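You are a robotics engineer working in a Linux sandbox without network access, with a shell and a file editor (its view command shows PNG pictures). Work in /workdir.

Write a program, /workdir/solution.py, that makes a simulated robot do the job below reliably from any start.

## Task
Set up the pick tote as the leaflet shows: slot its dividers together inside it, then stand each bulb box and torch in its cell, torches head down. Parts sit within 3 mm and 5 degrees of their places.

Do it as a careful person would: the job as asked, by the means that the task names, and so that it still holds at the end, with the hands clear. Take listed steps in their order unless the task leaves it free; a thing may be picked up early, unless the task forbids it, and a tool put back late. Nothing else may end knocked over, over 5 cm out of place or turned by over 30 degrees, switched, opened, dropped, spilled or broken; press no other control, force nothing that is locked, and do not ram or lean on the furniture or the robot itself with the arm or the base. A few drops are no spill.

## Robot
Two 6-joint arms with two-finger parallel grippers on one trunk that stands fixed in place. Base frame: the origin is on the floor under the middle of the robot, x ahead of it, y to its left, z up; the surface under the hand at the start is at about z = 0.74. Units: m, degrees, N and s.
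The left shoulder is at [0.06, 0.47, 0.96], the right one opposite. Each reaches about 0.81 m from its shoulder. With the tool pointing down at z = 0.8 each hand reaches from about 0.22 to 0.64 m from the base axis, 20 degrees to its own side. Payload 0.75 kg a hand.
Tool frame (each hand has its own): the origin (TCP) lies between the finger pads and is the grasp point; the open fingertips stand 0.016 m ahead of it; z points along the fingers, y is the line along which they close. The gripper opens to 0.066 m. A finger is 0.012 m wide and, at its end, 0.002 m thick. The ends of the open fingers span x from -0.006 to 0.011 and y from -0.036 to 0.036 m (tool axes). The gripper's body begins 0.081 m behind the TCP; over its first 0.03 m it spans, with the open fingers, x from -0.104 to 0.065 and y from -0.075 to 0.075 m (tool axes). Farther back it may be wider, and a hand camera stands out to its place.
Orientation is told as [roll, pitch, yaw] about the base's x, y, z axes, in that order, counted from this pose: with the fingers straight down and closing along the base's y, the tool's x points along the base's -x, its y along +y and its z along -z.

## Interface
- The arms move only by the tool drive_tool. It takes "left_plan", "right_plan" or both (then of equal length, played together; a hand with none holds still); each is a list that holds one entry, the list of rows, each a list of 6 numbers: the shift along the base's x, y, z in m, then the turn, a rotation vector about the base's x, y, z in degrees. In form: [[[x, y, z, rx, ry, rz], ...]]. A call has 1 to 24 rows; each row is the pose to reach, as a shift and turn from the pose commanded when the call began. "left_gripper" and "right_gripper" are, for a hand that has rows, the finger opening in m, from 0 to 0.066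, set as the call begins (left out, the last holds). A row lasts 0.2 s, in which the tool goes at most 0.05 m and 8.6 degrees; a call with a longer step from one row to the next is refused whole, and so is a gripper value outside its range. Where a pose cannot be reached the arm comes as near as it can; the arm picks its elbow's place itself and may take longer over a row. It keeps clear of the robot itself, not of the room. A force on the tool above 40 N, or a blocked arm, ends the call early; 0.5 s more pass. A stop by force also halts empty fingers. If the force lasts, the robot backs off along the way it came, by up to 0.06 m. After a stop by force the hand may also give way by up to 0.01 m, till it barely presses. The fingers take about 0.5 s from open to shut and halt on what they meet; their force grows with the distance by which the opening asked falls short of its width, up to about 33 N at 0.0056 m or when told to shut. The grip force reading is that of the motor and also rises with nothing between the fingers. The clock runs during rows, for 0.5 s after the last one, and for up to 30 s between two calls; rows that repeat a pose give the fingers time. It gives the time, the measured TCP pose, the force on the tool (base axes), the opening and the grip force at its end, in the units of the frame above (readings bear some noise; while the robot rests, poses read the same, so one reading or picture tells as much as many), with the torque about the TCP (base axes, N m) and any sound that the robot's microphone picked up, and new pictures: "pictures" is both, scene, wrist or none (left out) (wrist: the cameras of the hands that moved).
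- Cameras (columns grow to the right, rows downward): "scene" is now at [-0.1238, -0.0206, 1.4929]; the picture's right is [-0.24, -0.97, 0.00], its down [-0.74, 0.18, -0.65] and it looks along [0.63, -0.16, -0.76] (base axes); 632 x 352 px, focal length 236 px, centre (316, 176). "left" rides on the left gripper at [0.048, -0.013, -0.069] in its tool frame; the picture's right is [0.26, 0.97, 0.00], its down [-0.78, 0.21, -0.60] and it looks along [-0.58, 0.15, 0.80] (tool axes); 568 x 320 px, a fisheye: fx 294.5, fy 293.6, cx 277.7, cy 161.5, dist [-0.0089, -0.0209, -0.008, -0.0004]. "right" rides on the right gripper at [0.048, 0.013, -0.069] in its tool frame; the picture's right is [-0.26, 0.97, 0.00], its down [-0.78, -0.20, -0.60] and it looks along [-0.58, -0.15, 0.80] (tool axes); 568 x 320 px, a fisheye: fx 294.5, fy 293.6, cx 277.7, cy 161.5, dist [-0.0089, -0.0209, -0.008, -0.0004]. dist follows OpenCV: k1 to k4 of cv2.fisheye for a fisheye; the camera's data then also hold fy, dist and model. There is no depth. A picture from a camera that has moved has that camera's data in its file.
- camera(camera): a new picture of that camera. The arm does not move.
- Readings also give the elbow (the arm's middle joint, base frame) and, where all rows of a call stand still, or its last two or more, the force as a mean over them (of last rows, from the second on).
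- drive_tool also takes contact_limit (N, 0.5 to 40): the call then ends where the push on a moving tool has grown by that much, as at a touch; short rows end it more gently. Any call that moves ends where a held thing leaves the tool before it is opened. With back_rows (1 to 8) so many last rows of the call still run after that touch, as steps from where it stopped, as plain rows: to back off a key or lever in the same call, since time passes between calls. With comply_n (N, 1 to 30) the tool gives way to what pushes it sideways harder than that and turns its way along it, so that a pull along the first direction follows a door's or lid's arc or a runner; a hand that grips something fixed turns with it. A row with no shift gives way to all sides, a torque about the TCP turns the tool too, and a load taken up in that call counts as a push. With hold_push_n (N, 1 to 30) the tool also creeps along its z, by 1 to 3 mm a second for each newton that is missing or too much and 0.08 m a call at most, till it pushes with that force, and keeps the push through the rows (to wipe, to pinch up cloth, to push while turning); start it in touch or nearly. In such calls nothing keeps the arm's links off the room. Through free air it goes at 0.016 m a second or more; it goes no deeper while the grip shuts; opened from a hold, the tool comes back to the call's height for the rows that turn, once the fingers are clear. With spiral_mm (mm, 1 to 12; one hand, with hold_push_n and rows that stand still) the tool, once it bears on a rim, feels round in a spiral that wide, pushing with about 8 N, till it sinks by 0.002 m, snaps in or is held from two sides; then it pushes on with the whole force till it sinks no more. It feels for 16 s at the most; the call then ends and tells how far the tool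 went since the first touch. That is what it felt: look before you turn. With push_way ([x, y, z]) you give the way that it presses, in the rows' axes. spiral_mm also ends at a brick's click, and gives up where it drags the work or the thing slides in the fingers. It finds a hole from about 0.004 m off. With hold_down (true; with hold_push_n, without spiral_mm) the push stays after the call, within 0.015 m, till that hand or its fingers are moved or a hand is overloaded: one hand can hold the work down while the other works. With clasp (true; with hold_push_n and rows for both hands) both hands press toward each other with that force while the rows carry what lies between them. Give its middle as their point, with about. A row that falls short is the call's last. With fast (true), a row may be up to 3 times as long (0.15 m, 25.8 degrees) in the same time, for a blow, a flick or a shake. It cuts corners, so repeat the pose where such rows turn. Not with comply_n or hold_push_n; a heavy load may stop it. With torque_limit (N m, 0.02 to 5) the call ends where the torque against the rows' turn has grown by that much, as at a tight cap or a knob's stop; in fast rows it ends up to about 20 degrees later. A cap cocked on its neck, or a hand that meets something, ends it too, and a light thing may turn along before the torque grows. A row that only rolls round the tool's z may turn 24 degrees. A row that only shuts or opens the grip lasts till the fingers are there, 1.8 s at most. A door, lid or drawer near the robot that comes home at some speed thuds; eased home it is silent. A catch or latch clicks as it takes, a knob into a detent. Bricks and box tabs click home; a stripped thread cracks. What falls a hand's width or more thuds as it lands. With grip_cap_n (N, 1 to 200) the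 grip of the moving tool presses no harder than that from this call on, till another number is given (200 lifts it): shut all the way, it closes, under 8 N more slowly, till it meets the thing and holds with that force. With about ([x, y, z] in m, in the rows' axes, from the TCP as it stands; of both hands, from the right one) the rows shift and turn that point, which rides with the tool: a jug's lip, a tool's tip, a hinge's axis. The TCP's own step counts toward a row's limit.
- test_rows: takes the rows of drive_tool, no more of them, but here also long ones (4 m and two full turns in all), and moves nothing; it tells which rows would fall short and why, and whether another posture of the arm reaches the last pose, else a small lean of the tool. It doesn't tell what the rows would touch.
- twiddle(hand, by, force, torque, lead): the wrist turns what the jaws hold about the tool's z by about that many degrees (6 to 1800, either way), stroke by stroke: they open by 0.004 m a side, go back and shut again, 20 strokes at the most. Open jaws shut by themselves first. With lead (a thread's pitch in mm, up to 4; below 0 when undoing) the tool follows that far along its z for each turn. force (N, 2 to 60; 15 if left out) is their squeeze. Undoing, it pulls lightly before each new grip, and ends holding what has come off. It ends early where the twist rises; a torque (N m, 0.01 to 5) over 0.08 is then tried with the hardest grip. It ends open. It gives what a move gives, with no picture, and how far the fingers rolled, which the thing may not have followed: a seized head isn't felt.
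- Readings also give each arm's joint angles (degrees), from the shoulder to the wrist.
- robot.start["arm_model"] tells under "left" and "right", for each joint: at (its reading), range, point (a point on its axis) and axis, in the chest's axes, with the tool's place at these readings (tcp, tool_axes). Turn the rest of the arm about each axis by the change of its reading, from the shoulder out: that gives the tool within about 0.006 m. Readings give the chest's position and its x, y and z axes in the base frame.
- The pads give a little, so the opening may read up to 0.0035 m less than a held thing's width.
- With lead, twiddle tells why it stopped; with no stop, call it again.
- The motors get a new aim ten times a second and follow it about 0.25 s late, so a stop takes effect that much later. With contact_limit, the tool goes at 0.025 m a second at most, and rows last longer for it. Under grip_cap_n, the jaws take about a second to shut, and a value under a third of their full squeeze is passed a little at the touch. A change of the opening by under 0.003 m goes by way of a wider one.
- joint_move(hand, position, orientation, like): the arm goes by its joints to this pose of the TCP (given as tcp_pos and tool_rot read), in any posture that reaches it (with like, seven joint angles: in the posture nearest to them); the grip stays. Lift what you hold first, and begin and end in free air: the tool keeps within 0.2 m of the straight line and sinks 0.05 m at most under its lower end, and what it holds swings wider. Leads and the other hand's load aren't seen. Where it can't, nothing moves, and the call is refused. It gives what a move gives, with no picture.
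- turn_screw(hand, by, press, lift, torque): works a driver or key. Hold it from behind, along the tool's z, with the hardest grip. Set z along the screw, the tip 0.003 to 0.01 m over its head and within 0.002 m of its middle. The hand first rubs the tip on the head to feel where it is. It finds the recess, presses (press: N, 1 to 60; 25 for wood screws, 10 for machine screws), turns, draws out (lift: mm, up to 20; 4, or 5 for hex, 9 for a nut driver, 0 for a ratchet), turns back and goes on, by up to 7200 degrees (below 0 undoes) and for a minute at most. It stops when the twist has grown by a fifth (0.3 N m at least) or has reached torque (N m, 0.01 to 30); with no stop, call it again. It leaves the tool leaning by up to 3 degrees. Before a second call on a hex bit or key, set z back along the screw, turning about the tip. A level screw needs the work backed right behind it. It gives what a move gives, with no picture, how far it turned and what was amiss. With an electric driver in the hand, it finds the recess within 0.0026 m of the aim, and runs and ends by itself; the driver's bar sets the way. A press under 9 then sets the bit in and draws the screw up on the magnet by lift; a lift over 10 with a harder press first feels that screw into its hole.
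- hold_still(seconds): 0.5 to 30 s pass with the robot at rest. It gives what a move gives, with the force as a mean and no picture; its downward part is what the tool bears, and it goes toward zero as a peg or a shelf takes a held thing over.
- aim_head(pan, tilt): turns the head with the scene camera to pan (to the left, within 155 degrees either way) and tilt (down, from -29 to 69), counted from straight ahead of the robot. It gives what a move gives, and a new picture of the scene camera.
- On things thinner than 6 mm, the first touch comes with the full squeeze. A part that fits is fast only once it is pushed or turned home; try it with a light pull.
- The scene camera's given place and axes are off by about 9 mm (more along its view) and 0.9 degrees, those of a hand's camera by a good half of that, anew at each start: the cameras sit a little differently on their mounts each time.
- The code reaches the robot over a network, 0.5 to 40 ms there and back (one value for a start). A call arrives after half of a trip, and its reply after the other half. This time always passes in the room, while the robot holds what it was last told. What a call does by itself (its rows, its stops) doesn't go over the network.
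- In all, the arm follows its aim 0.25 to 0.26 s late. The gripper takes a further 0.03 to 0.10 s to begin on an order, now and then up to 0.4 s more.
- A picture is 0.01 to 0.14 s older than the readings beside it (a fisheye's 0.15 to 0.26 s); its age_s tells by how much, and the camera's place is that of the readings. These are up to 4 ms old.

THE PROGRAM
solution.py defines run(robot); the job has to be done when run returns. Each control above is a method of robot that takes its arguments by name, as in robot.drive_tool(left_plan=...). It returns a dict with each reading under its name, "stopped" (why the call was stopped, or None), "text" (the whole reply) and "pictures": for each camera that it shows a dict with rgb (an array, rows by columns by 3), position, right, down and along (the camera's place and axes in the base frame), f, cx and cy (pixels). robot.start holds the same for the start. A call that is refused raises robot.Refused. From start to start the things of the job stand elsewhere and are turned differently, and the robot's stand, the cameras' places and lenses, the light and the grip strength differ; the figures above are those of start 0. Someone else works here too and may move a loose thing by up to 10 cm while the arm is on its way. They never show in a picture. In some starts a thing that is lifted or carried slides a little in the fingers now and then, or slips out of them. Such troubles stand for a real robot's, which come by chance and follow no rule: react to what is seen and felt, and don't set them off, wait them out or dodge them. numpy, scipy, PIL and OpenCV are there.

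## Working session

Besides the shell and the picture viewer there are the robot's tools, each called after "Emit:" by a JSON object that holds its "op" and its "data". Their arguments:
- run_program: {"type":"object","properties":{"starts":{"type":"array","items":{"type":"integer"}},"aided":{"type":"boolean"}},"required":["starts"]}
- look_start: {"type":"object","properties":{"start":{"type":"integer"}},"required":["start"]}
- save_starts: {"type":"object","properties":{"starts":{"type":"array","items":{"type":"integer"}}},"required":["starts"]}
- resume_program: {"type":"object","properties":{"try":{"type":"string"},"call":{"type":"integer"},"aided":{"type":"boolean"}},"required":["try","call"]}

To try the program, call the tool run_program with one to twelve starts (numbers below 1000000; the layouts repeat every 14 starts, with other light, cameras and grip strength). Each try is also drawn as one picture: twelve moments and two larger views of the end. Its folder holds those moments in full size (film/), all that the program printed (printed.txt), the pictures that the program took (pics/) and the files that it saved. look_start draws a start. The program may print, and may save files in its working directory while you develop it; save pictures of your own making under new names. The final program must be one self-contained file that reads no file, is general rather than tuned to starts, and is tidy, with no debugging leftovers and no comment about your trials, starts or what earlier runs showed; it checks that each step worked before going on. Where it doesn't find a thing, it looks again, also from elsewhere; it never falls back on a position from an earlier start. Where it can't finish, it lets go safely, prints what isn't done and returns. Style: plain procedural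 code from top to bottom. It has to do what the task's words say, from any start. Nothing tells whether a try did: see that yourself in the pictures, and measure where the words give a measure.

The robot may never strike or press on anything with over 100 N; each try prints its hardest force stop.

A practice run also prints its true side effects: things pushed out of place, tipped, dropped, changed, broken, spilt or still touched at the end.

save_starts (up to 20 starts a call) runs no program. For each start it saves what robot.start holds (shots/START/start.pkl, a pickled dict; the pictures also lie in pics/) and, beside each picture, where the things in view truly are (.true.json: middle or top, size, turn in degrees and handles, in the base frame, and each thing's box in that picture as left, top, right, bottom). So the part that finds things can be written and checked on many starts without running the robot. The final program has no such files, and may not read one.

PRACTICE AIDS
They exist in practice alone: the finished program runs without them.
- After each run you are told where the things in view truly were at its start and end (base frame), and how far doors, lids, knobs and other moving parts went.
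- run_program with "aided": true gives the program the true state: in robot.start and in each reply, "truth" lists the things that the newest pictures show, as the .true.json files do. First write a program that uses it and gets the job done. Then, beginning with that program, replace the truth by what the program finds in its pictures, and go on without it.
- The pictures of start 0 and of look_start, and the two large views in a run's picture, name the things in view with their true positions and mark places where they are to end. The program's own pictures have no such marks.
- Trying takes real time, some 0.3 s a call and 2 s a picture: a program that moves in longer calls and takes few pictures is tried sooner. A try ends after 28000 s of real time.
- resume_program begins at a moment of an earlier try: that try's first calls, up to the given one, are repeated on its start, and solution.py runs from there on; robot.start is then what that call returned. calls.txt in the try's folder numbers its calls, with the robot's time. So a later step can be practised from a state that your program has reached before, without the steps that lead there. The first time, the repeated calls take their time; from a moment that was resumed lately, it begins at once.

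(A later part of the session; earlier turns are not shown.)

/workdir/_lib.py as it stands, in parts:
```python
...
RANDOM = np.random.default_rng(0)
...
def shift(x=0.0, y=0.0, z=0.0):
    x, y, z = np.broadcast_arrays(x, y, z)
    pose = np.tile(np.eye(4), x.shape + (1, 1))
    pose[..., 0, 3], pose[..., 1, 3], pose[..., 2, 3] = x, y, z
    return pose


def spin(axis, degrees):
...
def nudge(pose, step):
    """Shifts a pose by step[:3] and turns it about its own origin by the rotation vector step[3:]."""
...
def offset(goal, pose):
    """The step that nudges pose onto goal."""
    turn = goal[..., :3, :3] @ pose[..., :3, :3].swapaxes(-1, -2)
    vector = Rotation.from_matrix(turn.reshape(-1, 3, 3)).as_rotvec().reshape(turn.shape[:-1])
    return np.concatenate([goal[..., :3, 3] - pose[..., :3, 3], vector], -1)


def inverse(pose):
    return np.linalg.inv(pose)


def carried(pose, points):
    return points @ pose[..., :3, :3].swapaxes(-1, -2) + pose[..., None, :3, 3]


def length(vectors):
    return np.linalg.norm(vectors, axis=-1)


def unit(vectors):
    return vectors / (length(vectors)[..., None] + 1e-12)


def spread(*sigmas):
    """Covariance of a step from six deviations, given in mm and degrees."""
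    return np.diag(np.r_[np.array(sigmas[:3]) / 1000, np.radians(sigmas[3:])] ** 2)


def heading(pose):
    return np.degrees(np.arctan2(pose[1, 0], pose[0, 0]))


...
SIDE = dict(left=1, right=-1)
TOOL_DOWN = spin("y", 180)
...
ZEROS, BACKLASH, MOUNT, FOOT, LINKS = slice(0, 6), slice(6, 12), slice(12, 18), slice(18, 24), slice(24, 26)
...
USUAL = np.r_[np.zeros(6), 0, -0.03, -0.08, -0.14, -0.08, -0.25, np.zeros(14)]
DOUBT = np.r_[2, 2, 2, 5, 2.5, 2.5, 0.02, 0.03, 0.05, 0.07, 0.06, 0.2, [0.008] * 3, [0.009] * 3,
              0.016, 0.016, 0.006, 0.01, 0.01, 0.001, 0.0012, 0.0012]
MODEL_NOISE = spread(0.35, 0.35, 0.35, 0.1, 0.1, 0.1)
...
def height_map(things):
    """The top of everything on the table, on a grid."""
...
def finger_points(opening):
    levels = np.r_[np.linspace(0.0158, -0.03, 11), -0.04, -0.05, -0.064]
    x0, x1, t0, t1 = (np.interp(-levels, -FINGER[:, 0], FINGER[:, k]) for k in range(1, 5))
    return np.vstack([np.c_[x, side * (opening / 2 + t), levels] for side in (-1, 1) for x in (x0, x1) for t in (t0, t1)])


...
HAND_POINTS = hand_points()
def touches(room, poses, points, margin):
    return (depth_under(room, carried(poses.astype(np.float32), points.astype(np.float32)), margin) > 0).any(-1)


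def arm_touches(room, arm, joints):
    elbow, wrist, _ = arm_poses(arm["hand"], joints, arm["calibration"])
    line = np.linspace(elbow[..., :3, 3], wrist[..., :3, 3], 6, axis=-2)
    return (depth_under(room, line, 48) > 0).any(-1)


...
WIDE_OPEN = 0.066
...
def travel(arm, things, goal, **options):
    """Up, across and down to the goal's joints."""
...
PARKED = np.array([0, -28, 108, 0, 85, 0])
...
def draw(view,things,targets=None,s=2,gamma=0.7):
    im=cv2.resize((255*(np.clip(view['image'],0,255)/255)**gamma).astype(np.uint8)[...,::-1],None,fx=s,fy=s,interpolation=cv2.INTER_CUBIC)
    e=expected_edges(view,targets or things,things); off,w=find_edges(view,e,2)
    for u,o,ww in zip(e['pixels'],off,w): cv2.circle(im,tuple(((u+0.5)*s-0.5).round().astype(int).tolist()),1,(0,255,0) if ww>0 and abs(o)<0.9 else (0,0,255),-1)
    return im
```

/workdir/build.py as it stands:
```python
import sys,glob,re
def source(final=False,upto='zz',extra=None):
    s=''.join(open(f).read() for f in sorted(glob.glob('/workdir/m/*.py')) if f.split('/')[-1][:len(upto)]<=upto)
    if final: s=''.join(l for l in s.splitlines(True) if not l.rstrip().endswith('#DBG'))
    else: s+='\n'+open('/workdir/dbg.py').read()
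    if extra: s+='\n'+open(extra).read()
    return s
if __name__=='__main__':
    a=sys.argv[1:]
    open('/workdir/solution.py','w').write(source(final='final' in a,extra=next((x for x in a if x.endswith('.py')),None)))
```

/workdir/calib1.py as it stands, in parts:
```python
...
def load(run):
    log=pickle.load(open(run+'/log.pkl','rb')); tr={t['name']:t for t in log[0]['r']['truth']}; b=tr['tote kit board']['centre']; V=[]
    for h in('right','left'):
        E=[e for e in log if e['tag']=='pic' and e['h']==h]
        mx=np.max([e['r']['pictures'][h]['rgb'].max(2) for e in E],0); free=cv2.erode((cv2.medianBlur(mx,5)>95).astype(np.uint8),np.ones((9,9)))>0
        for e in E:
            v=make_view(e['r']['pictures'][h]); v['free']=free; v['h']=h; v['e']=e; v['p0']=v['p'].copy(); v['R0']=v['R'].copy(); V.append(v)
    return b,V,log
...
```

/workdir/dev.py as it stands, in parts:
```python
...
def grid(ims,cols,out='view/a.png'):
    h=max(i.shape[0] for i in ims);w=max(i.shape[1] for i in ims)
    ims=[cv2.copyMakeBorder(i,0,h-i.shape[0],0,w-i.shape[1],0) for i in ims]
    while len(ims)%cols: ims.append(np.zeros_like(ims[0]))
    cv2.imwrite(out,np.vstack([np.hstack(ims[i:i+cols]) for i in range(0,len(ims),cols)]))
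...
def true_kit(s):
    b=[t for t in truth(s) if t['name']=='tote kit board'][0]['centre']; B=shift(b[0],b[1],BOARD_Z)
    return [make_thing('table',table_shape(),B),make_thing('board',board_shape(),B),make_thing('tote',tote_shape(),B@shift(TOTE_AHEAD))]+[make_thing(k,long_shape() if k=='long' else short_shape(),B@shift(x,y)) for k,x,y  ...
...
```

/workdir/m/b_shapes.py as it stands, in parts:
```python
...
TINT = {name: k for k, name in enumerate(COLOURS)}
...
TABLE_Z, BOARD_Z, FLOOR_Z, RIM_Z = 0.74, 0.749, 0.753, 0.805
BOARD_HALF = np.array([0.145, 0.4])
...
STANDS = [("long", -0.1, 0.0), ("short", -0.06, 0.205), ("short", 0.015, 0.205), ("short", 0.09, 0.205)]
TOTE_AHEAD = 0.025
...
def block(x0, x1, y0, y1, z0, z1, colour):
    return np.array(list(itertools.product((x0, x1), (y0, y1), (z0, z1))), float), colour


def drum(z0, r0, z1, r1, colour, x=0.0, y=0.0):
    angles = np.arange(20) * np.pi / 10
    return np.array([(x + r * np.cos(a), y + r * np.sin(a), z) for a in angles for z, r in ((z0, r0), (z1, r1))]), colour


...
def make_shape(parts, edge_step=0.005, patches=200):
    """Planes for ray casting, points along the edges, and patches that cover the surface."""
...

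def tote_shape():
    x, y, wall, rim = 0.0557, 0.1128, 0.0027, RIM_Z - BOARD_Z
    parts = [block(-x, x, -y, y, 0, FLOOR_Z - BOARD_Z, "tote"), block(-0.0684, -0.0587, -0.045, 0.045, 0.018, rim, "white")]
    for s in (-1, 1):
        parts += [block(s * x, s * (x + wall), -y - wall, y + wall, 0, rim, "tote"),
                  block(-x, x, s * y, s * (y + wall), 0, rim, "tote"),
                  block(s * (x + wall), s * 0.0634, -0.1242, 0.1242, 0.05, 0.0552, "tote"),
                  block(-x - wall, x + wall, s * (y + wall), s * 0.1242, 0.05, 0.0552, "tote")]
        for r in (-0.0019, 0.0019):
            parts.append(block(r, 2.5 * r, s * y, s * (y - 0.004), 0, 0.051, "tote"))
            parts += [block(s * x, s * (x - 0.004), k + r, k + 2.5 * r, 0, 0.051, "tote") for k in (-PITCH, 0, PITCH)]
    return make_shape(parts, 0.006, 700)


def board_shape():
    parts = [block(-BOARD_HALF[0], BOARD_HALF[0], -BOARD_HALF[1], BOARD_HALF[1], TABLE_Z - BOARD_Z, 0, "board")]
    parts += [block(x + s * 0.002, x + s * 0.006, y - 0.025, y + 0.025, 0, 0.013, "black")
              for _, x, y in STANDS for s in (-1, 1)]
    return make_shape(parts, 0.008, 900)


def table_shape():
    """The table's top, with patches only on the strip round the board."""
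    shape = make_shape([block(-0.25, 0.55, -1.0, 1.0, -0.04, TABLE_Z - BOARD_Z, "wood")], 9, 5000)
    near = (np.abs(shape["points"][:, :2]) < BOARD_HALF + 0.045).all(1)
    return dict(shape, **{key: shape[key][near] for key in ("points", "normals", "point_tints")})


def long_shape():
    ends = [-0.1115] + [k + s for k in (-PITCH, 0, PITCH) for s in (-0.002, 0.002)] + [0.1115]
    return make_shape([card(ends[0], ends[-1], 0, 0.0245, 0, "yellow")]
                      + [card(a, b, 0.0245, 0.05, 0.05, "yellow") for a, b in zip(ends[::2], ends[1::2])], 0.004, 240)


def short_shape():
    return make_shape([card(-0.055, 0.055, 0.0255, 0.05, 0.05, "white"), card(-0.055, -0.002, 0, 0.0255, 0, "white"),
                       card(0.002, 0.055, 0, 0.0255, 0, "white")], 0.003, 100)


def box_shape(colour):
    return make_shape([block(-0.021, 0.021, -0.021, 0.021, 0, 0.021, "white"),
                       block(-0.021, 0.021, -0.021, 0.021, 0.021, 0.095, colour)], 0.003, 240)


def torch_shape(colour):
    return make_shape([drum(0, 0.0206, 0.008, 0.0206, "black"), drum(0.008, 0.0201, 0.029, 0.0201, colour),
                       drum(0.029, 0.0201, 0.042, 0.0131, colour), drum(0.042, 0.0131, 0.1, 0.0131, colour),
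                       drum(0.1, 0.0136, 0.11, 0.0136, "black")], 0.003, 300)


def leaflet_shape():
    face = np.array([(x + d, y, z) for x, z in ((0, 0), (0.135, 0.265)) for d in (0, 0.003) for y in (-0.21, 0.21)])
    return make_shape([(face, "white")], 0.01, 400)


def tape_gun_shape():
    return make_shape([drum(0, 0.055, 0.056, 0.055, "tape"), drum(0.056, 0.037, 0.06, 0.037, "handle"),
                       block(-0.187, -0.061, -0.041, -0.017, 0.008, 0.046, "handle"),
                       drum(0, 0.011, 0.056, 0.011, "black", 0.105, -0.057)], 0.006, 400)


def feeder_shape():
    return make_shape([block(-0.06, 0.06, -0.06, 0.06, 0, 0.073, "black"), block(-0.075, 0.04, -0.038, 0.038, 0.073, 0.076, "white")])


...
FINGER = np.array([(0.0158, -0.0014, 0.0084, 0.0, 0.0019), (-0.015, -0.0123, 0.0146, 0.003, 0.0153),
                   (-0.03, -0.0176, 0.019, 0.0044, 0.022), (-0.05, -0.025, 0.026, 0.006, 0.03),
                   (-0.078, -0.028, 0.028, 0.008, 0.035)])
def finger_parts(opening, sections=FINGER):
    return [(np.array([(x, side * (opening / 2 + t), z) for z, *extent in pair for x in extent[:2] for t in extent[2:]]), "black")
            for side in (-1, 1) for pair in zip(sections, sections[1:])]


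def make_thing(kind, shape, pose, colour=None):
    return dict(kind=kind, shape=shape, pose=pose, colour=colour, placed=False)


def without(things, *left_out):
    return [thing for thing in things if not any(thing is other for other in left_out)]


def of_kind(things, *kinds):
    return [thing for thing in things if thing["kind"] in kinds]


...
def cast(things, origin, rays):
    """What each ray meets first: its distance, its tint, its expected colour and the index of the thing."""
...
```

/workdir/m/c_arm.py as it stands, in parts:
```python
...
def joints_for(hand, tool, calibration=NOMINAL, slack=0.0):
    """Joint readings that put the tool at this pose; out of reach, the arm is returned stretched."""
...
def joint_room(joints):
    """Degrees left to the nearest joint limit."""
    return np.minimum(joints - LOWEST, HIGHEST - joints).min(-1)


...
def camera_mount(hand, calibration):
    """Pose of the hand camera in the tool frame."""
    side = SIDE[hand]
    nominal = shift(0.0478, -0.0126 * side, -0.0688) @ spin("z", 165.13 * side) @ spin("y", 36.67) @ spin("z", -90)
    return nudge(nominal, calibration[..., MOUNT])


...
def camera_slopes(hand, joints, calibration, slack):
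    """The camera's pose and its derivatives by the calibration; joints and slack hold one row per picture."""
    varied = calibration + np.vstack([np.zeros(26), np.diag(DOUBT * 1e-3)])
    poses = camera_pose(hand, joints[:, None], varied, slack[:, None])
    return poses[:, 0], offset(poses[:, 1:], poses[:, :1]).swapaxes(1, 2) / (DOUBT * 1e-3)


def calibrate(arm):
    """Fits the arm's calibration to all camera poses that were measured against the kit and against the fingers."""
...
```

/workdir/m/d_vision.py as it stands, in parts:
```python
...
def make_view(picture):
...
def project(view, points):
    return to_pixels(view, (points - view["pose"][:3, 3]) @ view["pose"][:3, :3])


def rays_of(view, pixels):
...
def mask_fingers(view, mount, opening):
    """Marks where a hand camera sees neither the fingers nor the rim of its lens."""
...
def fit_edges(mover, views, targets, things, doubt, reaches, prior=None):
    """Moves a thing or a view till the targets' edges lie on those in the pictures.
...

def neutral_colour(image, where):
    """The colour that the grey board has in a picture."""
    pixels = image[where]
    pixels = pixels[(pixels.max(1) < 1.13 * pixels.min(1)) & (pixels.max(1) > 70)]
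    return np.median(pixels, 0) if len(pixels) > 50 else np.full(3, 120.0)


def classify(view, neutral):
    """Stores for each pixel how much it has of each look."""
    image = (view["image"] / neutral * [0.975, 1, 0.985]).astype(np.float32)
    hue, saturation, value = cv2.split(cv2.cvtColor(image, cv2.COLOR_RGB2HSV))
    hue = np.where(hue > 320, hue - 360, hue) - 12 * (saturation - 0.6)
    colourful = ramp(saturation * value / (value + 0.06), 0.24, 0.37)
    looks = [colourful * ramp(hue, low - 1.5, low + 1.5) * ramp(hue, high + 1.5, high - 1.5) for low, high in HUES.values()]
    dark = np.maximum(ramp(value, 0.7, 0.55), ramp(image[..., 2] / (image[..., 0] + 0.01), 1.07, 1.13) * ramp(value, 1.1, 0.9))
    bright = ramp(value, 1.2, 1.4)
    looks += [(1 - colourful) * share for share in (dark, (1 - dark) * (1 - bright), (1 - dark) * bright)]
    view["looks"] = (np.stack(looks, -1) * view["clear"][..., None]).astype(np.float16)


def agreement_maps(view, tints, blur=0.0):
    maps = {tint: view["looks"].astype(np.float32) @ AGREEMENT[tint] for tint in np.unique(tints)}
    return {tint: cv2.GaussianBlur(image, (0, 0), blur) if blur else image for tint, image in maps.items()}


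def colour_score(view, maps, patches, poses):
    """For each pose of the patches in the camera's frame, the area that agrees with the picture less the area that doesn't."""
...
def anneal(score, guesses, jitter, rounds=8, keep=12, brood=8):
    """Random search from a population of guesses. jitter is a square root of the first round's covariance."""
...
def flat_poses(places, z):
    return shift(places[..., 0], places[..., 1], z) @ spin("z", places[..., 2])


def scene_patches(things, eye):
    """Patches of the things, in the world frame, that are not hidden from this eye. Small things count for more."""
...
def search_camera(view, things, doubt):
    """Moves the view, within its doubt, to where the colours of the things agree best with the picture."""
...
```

```bash
cd /workdir && python3 - <<'E'
s=open('m/b_shapes.py').read()
s=s.replace('''def tote_shape():''','''def only_patches(shape, keep):
    return dict(shape, **{key: shape[key][keep] for key in ("points", "normals", "point_tints")})


def tote_shape():''')
s=s.replace('''    near = (np.abs(shape["points"][:, :2]) < BOARD_HALF + 0.045).all(1)
    return dict(shape, **{key: shape[key][near] for key in ("points", "normals", "point_tints")})
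''','''    return only_patches(shape, (np.abs(shape["points"][:, :2]) < BOARD_HALF + 0.045).all(1))
''')
s=s.replace('''    return make_shape([block(-0.021, 0.021, -0.021, 0.021, 0, 0.021, "white"),
                       block(-0.021, 0.021, -0.021, 0.021, 0.021, 0.095, colour)], 0.003, 240)''','''    """A bulb box, with no patches where the bulb is printed on it."""
    shape = make_shape([block(-0.021, 0.021, -0.021, 0.021, 0, 0.021, "white"),
                        block(-0.021, 0.021, -0.021, 0.021, 0.021, 0.095, colour)], 0.003, 240)
    across, z = np.abs(shape["points"][:, :2]), shape["points"][:, 2]
    return only_patches(shape, (np.hypot(across.min(1), 0.7 * (z - 0.063)) > 0.011) & ((z < 0.094) | (length(across) > 0.009)))''')
s=s.replace('''drum(0.1, 0.0136, 0.11, 0.0136, "black")], 0.003, 300)''','''drum(0.1, 0.0136, 0.11, 0.0136, "black")], 0.003, 280)''')
open('m/b_shapes.py','w').write(s)
s=open('m/d_vision.py').read()
s=s.replace('''    view["looks"] = (np.stack(looks, -1) * view["clear"][..., None]).astype(np.float16)
''','''    view["looks"] = np.stack(looks, -1) * view["clear"][..., None]
''')
s=s.replace('''view["looks"].astype(np.float32) @''','''view["looks"] @''')
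open('m/d_vision.py','w').write(s)
E
cat > m/g_survey.py <<'E'


# ---------------------------------------------------------------- finding the kit and calibrating the arms

KIT = ("table", "board", "tote", "long", "short")
HEAD_DOUBT = spread(9, 9, 12, 1, 1, 1)


def make_kit(pose):
    return ([make_thing("table", table_shape(), pose), make_thing("board", board_shape(), pose),
             make_thing("tote", tote_shape(), pose @ shift(TOTE_AHEAD))]
            + [make_thing(kind, long_shape() if kind == "long" else short_shape(), pose @ shift(x, y), "yellow" if kind == "long" else "white")
               for kind, x, y in STANDS])


def head_view(picture):
    view = make_view(picture)
    view["clear"] = cv2.erode(view["clear"], np.ones((7, 7)), borderValue=0)
    return view


def board_colour(view, things):
    """The board's colour in this view, from the pixels that should show it."""
    pixels = np.stack(np.mgrid[0:view["clear"].shape[1]:6, 0:view["clear"].shape[0]:6], -1).reshape(-1, 2)
    pixels = pixels[view["clear"][pixels[:, 1], pixels[:, 0]] > 0]
    x, y = pixels[cast(things, view["pose"][:3, 3], rays_of(view, pixels))[1] == TINT["board"]].T
    return view["image"][y, x]


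def search_flat(view, patches, z, xs, ys, yaws):
    """The place on the table where these patches agree best with the view, and the share of them that agrees."""
    maps, to_camera = agreement_maps(view, patches["point_tints"], 1.0), inverse(view["pose"])
    score = lambda places: colour_score(view, maps, patches, to_camera @ flat_poses(places, z))
    guesses = np.array(list(itertools.product(xs, ys, yaws)), float)
    place, value = anneal(score, guesses, np.diag([0.012, 0.012, 5]), 9)
    whole = colour_score(view, {tint: np.ones_like(maps[tint]) for tint in maps}, patches, to_camera @ flat_poses(place[None], z))
    return flat_poses(place, z), value / max(whole[0], 1e-9)


def find_kit(picture):
    """The kit as the head camera sees it, and that view set right against it; None if the kit isn't in the picture."""
    view = head_view(picture)
    things = make_kit(shift(0.45, 0, BOARD_Z))
    classify(view, neutral_colour(board_colour(view, things)))
    patches = scene_patches(things, view["pose"][:3, 3])
    patches["points"] = patches["points"] - things[0]["pose"][:3, 3]
    pose, share = search_flat(view, patches, BOARD_Z, np.arange(0.33, 0.6, 0.03), np.arange(-0.33, 0.34, 0.03), (-12, 0, 12))
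    print("kit", pose[:3, 3].round(4), heading(pose), share)  #DBG
    if share < 0.35:
        return None
    things = make_kit(pose)
    fit_edges(view, [view], things, things, HEAD_DOUBT, (4, 3, 2, 2))
    classify(view, neutral_colour(board_colour(view, things)))
    return things, view


def find_surroundings(view, things):
    """The leaflet, the tape gun and the label feeder, which the arms have to keep clear of."""
    x, y = things[0]["pose"][:2, 3]
    found = []
    for kind, shape, xs, ys, yaws in (("leaflet", leaflet_shape(), (0.15, 0.4), (-0.35, 0.35), (-15, 0, 15)),
                                      ("gun", tape_gun_shape(), (0.0, 0.4), (-0.75, -0.42), range(-180, 180, 20)),
                                      ("feeder", feeder_shape(), (0.0, 0.3), (0.45, 0.7), (0,))):
        pose, share = search_flat(view, shape, TABLE_Z, x + np.arange(*xs, 0.025), y + np.arange(*ys, 0.025), yaws)
        print(kind, pose[:3, 3].round(4), heading(pose), share)  #DBG
        if share > 0.12:
            found.append(make_thing(kind, shape, pose, "blue" if kind == "gun" else None))
            fit_edges(found[-1], [view], found[-1:], things + found, spread(8, 8, 0.1, 0.05, 0.05, 2), (3, 2))
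    return found


def fit_fingers(arm, views):
    """Finds how the camera sits on the hand, from the outline that the open fingers have in all of its pictures."""
    view = dict(views[0], pose=camera_mount(arm["hand"], USUAL))
    brightest = np.max([v["image"].max(2) for v in views], 0)
    labels = cv2.connectedComponents((brightest > 0.68 * np.median(brightest[:60])).astype(np.uint8))[1]
    outline = cv2.GaussianBlur((labels == np.bincount(labels[:60].ravel())[1:].argmax() + 1) * np.float32(150), (0, 0), 1.5)
    view["clear"] = cv2.erode(view["clear"], np.ones((7, 7)), borderValue=0)
    tips = make_thing("fingers", make_shape(finger_parts(WIDE_OPEN, FINGER[:2]), 0.001), np.eye(4))
    things = [make_thing("fingers", make_shape(finger_parts(WIDE_OPEN)), np.eye(4)),
              make_thing("backdrop", make_shape([block(-3, 3, -3, 3, 0.2, 0.3, "white")], 9), np.eye(4))]
    prior, doubt = view["pose"], np.diag(DOUBT[MOUNT] ** 2)
    for image, reaches in ((outline, (70, 50, 35, 20, 10, 5)), (brightest, (4, 2, 2))):
        view["image"] = np.dstack([image] * 3)
        agree, expected, weight = fit_edges(view, [view], [tips], things, doubt, reaches, prior)
    print("fingers", arm["hand"], agree, expected, (offset(view["pose"], prior) * [1e3, 1e3, 1e3, 57, 57, 57]).round(2))  #DBG
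    if agree < 0.6 * expected:
        return False
    arm["mounts"] = [(view["pose"], weight @ inverse(np.eye(6) + spread(0.15, 0.15, 0.15, 0.05, 0.05, 0.05) @ weight))]
    calibrate(arm)
    return True


def raw_view(arm):
    return dict(make_view(arm["reply"]["pictures"][arm["hand"]]), joints=arm["joints"], slack=arm["slack"], opening=arm["opening"])


def place_view(arm, view):
    """Puts a hand camera's view where the arm's model has it, and returns the covariance of that pose."""
    poses, slopes = camera_slopes(arm["hand"], view["joints"][None], arm["calibration"], view["slack"][None])
    view["pose"] = poses[0]
    return slopes[0] @ arm["doubt"] @ slopes[0].T + 1.5 * MODEL_NOISE


def landmarks(things):
    return of_kind(things, "board", "tote") + [t for t in of_kind(things, "long", "short") if t.get("steady", True)]


def anchor(arm, view, things):
    """Fits a hand camera's view to the kit and, if it fits well, adds it to the arm's calibration."""
    doubt = place_view(arm, view)
    prior = view["pose"]
    blur = 294 * np.sqrt(np.trace(doubt[3:, 3:]) + np.trace(doubt[:3, :3]) / 0.25 ** 2)
    starts = [prior]
    if blur > 4:
        search_camera(view, of_kind(things, *KIT), doubt)
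        starts = [shift(y=y) @ view["pose"] for y in (0, -0.003, 0.003)]
    fits = []
    for start in starts:
        view["pose"] = start
        fits.append((*fit_edges(view, [view], landmarks(things), things, doubt, (4, 3, 2, 2) if blur > 4 else (3, 2), prior), view["pose"]))
        if fits[-1][0] > 0.85 * fits[-1][1]:
            break
    agree, expected, weight, view["pose"] = max(fits, key=lambda fit: fit[0] / (fit[1] + 1))
    good = agree > (150 if blur > 4 else 40) and agree > 0.62 * expected
    print("   anchor", arm["hand"], "blur %.1f" % blur, [f[:2] for f in fits], (offset(view["pose"], prior) * [1e3, 1e3, 1e3, 57, 57, 57]).round(2), good)  #DBG
    if good:
        alone = nudge(view["pose"], np.linalg.solve(weight + 1e-3 * inverse(doubt), np.linalg.solve(doubt, offset(view["pose"], prior))))
        arm["sights"].append((view["joints"], view["slack"], alone, weight))
        calibrate(arm)
    else:
        view["pose"] = prior
    return good


def viewpoints(arm, things, target, distance):
    """Joints from which the hand camera sees the target past the fingers, and the direction in which it looks."""
    yaw, pitch, roll = np.array(list(itertools.product(range(0, 360, 20), (-35, -20, -5, 10), (-25, 0, 25)))).T
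    tools = spin("z", yaw) @ spin("y", pitch) @ spin("x", roll) @ TOOL_DOWN
    mount = camera_mount(arm["hand"], arm["calibration"])
    sight = mount[:3, :3] @ unit(np.array([0, -0.27, 1]))
    tools[:, :3, 3] = target - tools[:, :3, :3] @ (mount[:3, 3] + distance * sight)
    joints = joints_for(arm["hand"], tools, arm["calibration"])
    room = height_map(without(things, arm["load"]))
    good = (joint_room(joints) > 3) & (tools[:, 2, 3] > 0.86 + arm["margin"] / 1000) & (tools[:, 0, 3] > 0.18)
    good &= ~touches(room, tools, np.vstack([HAND_POINTS, finger_points(WIDE_OPEN)]), arm["margin"]) & ~arm_touches(room, arm, joints)
    return joints[good], tools[good, :3, :3] @ sight


def calibration_views(arm, things, spots):
    """Pictures of these spots on the board, from postures that differ as much as they can."""
    views = []
    for x, y, distance in spots:
        joints, _ = viewpoints(arm, things, carried(things[0]["pose"], np.array([[x, y, 0.02]]))[0], distance)
        joints = joints[np.abs(joints[:, 5]) < 130]
        if len(joints):
            before = np.array([view["joints"] for view in views] + [PARKED])
            novelty = length((joints[:, None] - before) * [1, 1, 1, 1, 1, 0.35]).min(1)
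            travel(arm, things, joints[novelty.argmax()], pictures="wrist", **{arm["hand"] + "_gripper": WIDE_OPEN})
            views.append(raw_view(arm))
    return views


def calibrate_arm(arm, things):
    """Measures the arm against the kit. Returns the views that it took, or None if that failed."""
    side = SIDE[arm["hand"]]
    spots = [(0, 0.04 * side, 0.3), (0, 0, 0.26), (0.02, 0.08 * side, 0.25), (-0.02, -0.03 * side, 0.3),
             (0, 0.15 * side, 0.28), (0.05, 0.25 * side, 0.33), (-0.03, 0.27 * side, 0.3)]
    for _ in range(3):
        views = calibration_views(arm, things, spots + RANDOM.normal(0, 0.01, (len(spots), 3)))
        arm.update(calibration=USUAL.copy(), sights=[], mounts=[])
        if len(views) > 3 and fit_views(arm, things, views):
            arm["margin"] = 14
            return views
    return None


def fit_views(arm, things, views):
    if not fit_fingers(arm, views):
        return False
    for view in views:
        place_view(arm, view)
        mask_fingers(view, camera_mount(arm["hand"], arm["calibration"]), WIDE_OPEN)
    arm["neutral"] = neutral_colour(np.vstack([board_colour(view, things) for view in views]))
    for view in views:
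        classify(view, arm["neutral"])
    missed = [view for view in views if not anchor(arm, view, things)]
    missed = [view for view in missed if not anchor(arm, view, things)]
    for view in views:
        place_view(arm, view)
    return len(missed) <= 2 and len(views) - len(missed) > 3
E
python3 - <<'E'
s=open('/workdir/m/d_vision.py').read()
a=s.index('def neutral_colour'); b=s.index('def classify')
s=s[:a]+'''def neutral_colour(pixels):
    """The colour of the grey board among these pixels."""
    pixels = pixels[(pixels.max(1) < 1.15 * pixels.min(1)) & (pixels.max(1) > 70)]
    return np.median(pixels, 0) if len(pixels) > 20 else np.full(3, 110.0)


'''+s[b:]
open('/workdir/m/d_vision.py','w').write(s)
E
cat > t4.py <<'E'
from dev import *
ims=[]
for s in range(14):
    st=pickle.load(open(f'shots/{s}/start.pkl','rb')); t=time.time(); print('---',s,true_kit(s)[1]['pose'][:2,3])
    K,v=find_kit(st['pictures']['scene']); t1=time.time()-t; F=find_surroundings(v,K); print('t %.1f %.1f'%(t1,time.time()-t))
    c=project(v,K[0]['pose'][:3,3]).astype(int); im=draw(v,K+F,s=2); ims.append(im[max(c[1]-120,0)*2:(c[1]+50)*2,max(c[0]-160,0)*2:(c[0]+160)*2])
grid(ims[:12],3)
E
python3 t4.py
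```

```text
--- 0 [ 0.44 -0.08]
kit [ 0.45 -0.07  0.75] 0.07505221133068476 0.7245404840685228
leaflet [ 0.86 -0.05  0.74] -5.804573427156339 0.6069764908235581
gun [ 0.68 -0.6   0.74] 3.1404769745953685 0.16495094045566283
feeder [0.57 0.48 0.74] -1.3779814338643144 0.3222717393826292
t 1.0 1.5
--- 1 [ 0.39 -0.08]
kit [ 0.38 -0.09  0.75] -0.18939211408553885 0.6443554000082063
leaflet [ 0.79 -0.1   0.74] 15.898416546137913 0.5981218912193059
gun [ 0.6  -0.62  0.74] 3.169189945739097 0.19143797073305774
feeder [0.5  0.46 0.74] -5.683606640557886 0.256803244880819
t 0.9 1.4
--- 2 [0.44 0.02]
kit [0.47 0.03 0.75] -0.33124846763719445 0.6906482400164305
leaflet [0.88 0.04 0.74] 1.8895190271094202 0.5939556757699347
gun [ 0.69 -0.49  0.74] -0.3959861548429029 0.37999121934737456
feeder [0.59 0.58 0.74] -3.7260252052244645 0.3740076188440563
t 0.9 1.4
--- 3 [ 0.44 -0.03]
kit [ 0.43 -0.04  0.75] -0.932473948215708 0.6811806548443161
leaflet [0.85 0.03 0.74] 0.06382235438831724 0.5781493848968364
gun [ 0.65 -0.57  0.74] 2.554293388340963 0.12297117815514647
feeder [0.57 0.51 0.74] -3.9564373347866755 0.25562914302184564
t 0.7 1.0
--- 4 [ 0.44 -0.03]
kit [ 0.44 -0.03  0.75] 1.044221331395768 0.7172260154656942
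leaflet [0.86 0.07 0.74] 15.251783363271443 0.5316084740382785
gun [ 0.68 -0.55  0.74] 5.2071953148735 0.20512308876180607
feeder [0.56 0.52 0.74] 0.679218180825937 0.3606158483337048
t 0.6 1.0
--- 5 [ 0.39 -0.13]
kit [ 0.4  -0.11  0.75] 0.16906423831506004 0.6801251436801834
leaflet [ 0.81 -0.    0.74] -7.519386077550495 0.3112311902088756
gun [ 0.63 -0.63  0.74] 3.7588066760460355 0.24191271601488826
feeder [0.52 0.44 0.74] -8.58070454284476 0.3603998505766493
t 0.6 1.1
--- 6 [ 0.44 -0.18]
kit [ 0.45 -0.17  0.75] 0.2288369512195936 0.731733993742839
leaflet [ 0.84 -0.18  0.74] 17.481018132475082 0.517774573736482
gun [ 0.67 -0.69  0.74] 3.286455346712585 0.18497913855518758
feeder [0.57 0.38 0.74] -6.2569793647158045 0.3418387913576707
t 0.9 1.5
--- 7 [ 0.39 -0.13]
kit [ 0.41 -0.14  0.75] -0.7405744618143068 0.6976300123055448
leaflet [ 0.81 -0.22  0.74] 30.192936676806266 0.13824597911300315
gun [ 0.63 -0.68  0.74] 2.7409667497349295 0.3088287530969806
feeder [0.53 0.4  0.74] -8.428959831780215 0.33216630661404567
t 1.1 1.6
--- 8 [ 0.44 -0.03]
kit [ 0.46 -0.03  0.75] -1.3498952702089684 0.7038184481243877
leaflet [ 0.87 -0.11  0.74] 14.13205789026106 0.3135770209479563
gun [ 0.68 -0.55  0.74] 3.521504129709793 0.20842923618696793
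feeder [0.6  0.52 0.74] 1.2857363602924234 0.3061122968651768
t 1.0 1.6
--- 9 [ 0.39 -0.13]
kit [ 0.39 -0.12  0.75] -1.5811633856408251 0.6471113578818553
leaflet [ 0.81 -0.19  0.74] 19.532868070369563 0.4960250823828578
gun [ 0.59 -0.65  0.74] 1.5939236311984322 0.18187928155475694
feeder [0.52 0.43 0.74] 2.9742370961203513 0.34885446927204705
t 1.0 1.6
--- 10 [0.44 0.02]
kit [0.46 0.02 0.75] -0.9096765796393397 0.6456067456318487
leaflet [0.88 0.07 0.74] 14.750976845625512 0.5266924443358303
gun [ 0.41 -0.74  0.74] 74.7336685969281 0.1900343997492781
feeder [0.59 0.57 0.74] 4.65526309741671 0.36084093035821685
t 1.0 1.5
--- 11 [ 0.39 -0.03]
kit [ 0.39 -0.03  0.75] -1.2424353180646102 0.6761177498634706
leaflet [0.79 0.06 0.74] -3.110669469993792 0.46439899418251934
gun [ 0.61 -0.57  0.74] 2.7192141629423965 0.1946602093094322
feeder [0.53 0.51 0.74] -4.443953751984129 0.31882360639966817
t 1.0 1.5
--- 12 [0.49 0.07]
kit [0.49 0.08 0.75] 0.01801905817993818 0.6685834160842504
leaflet [0.9  0.17 0.74] 12.700850651363124 0.5567589593161931
gun [ 0.72 -0.45  0.74] 4.02450081961292 0.16502412861565124
feeder [0.61 0.63 0.74] 5.201480560970136 0.3630799820394323
t 1.1 1.6
--- 13 [ 0.44 -0.08]
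kit [ 0.46 -0.1   0.75] 0.48547197891898336 0.7121783354195361
leaflet [ 0.88 -0.15  0.74] 12.34549938149488 0.4304151063872991
gun [ 0.69 -0.62  0.74] 6.620453436430103 0.12750780652017743
feeder [0.57 0.45 0.74] -3.2146727562073765 0.35465353932984994
t 1.1 1.6
```

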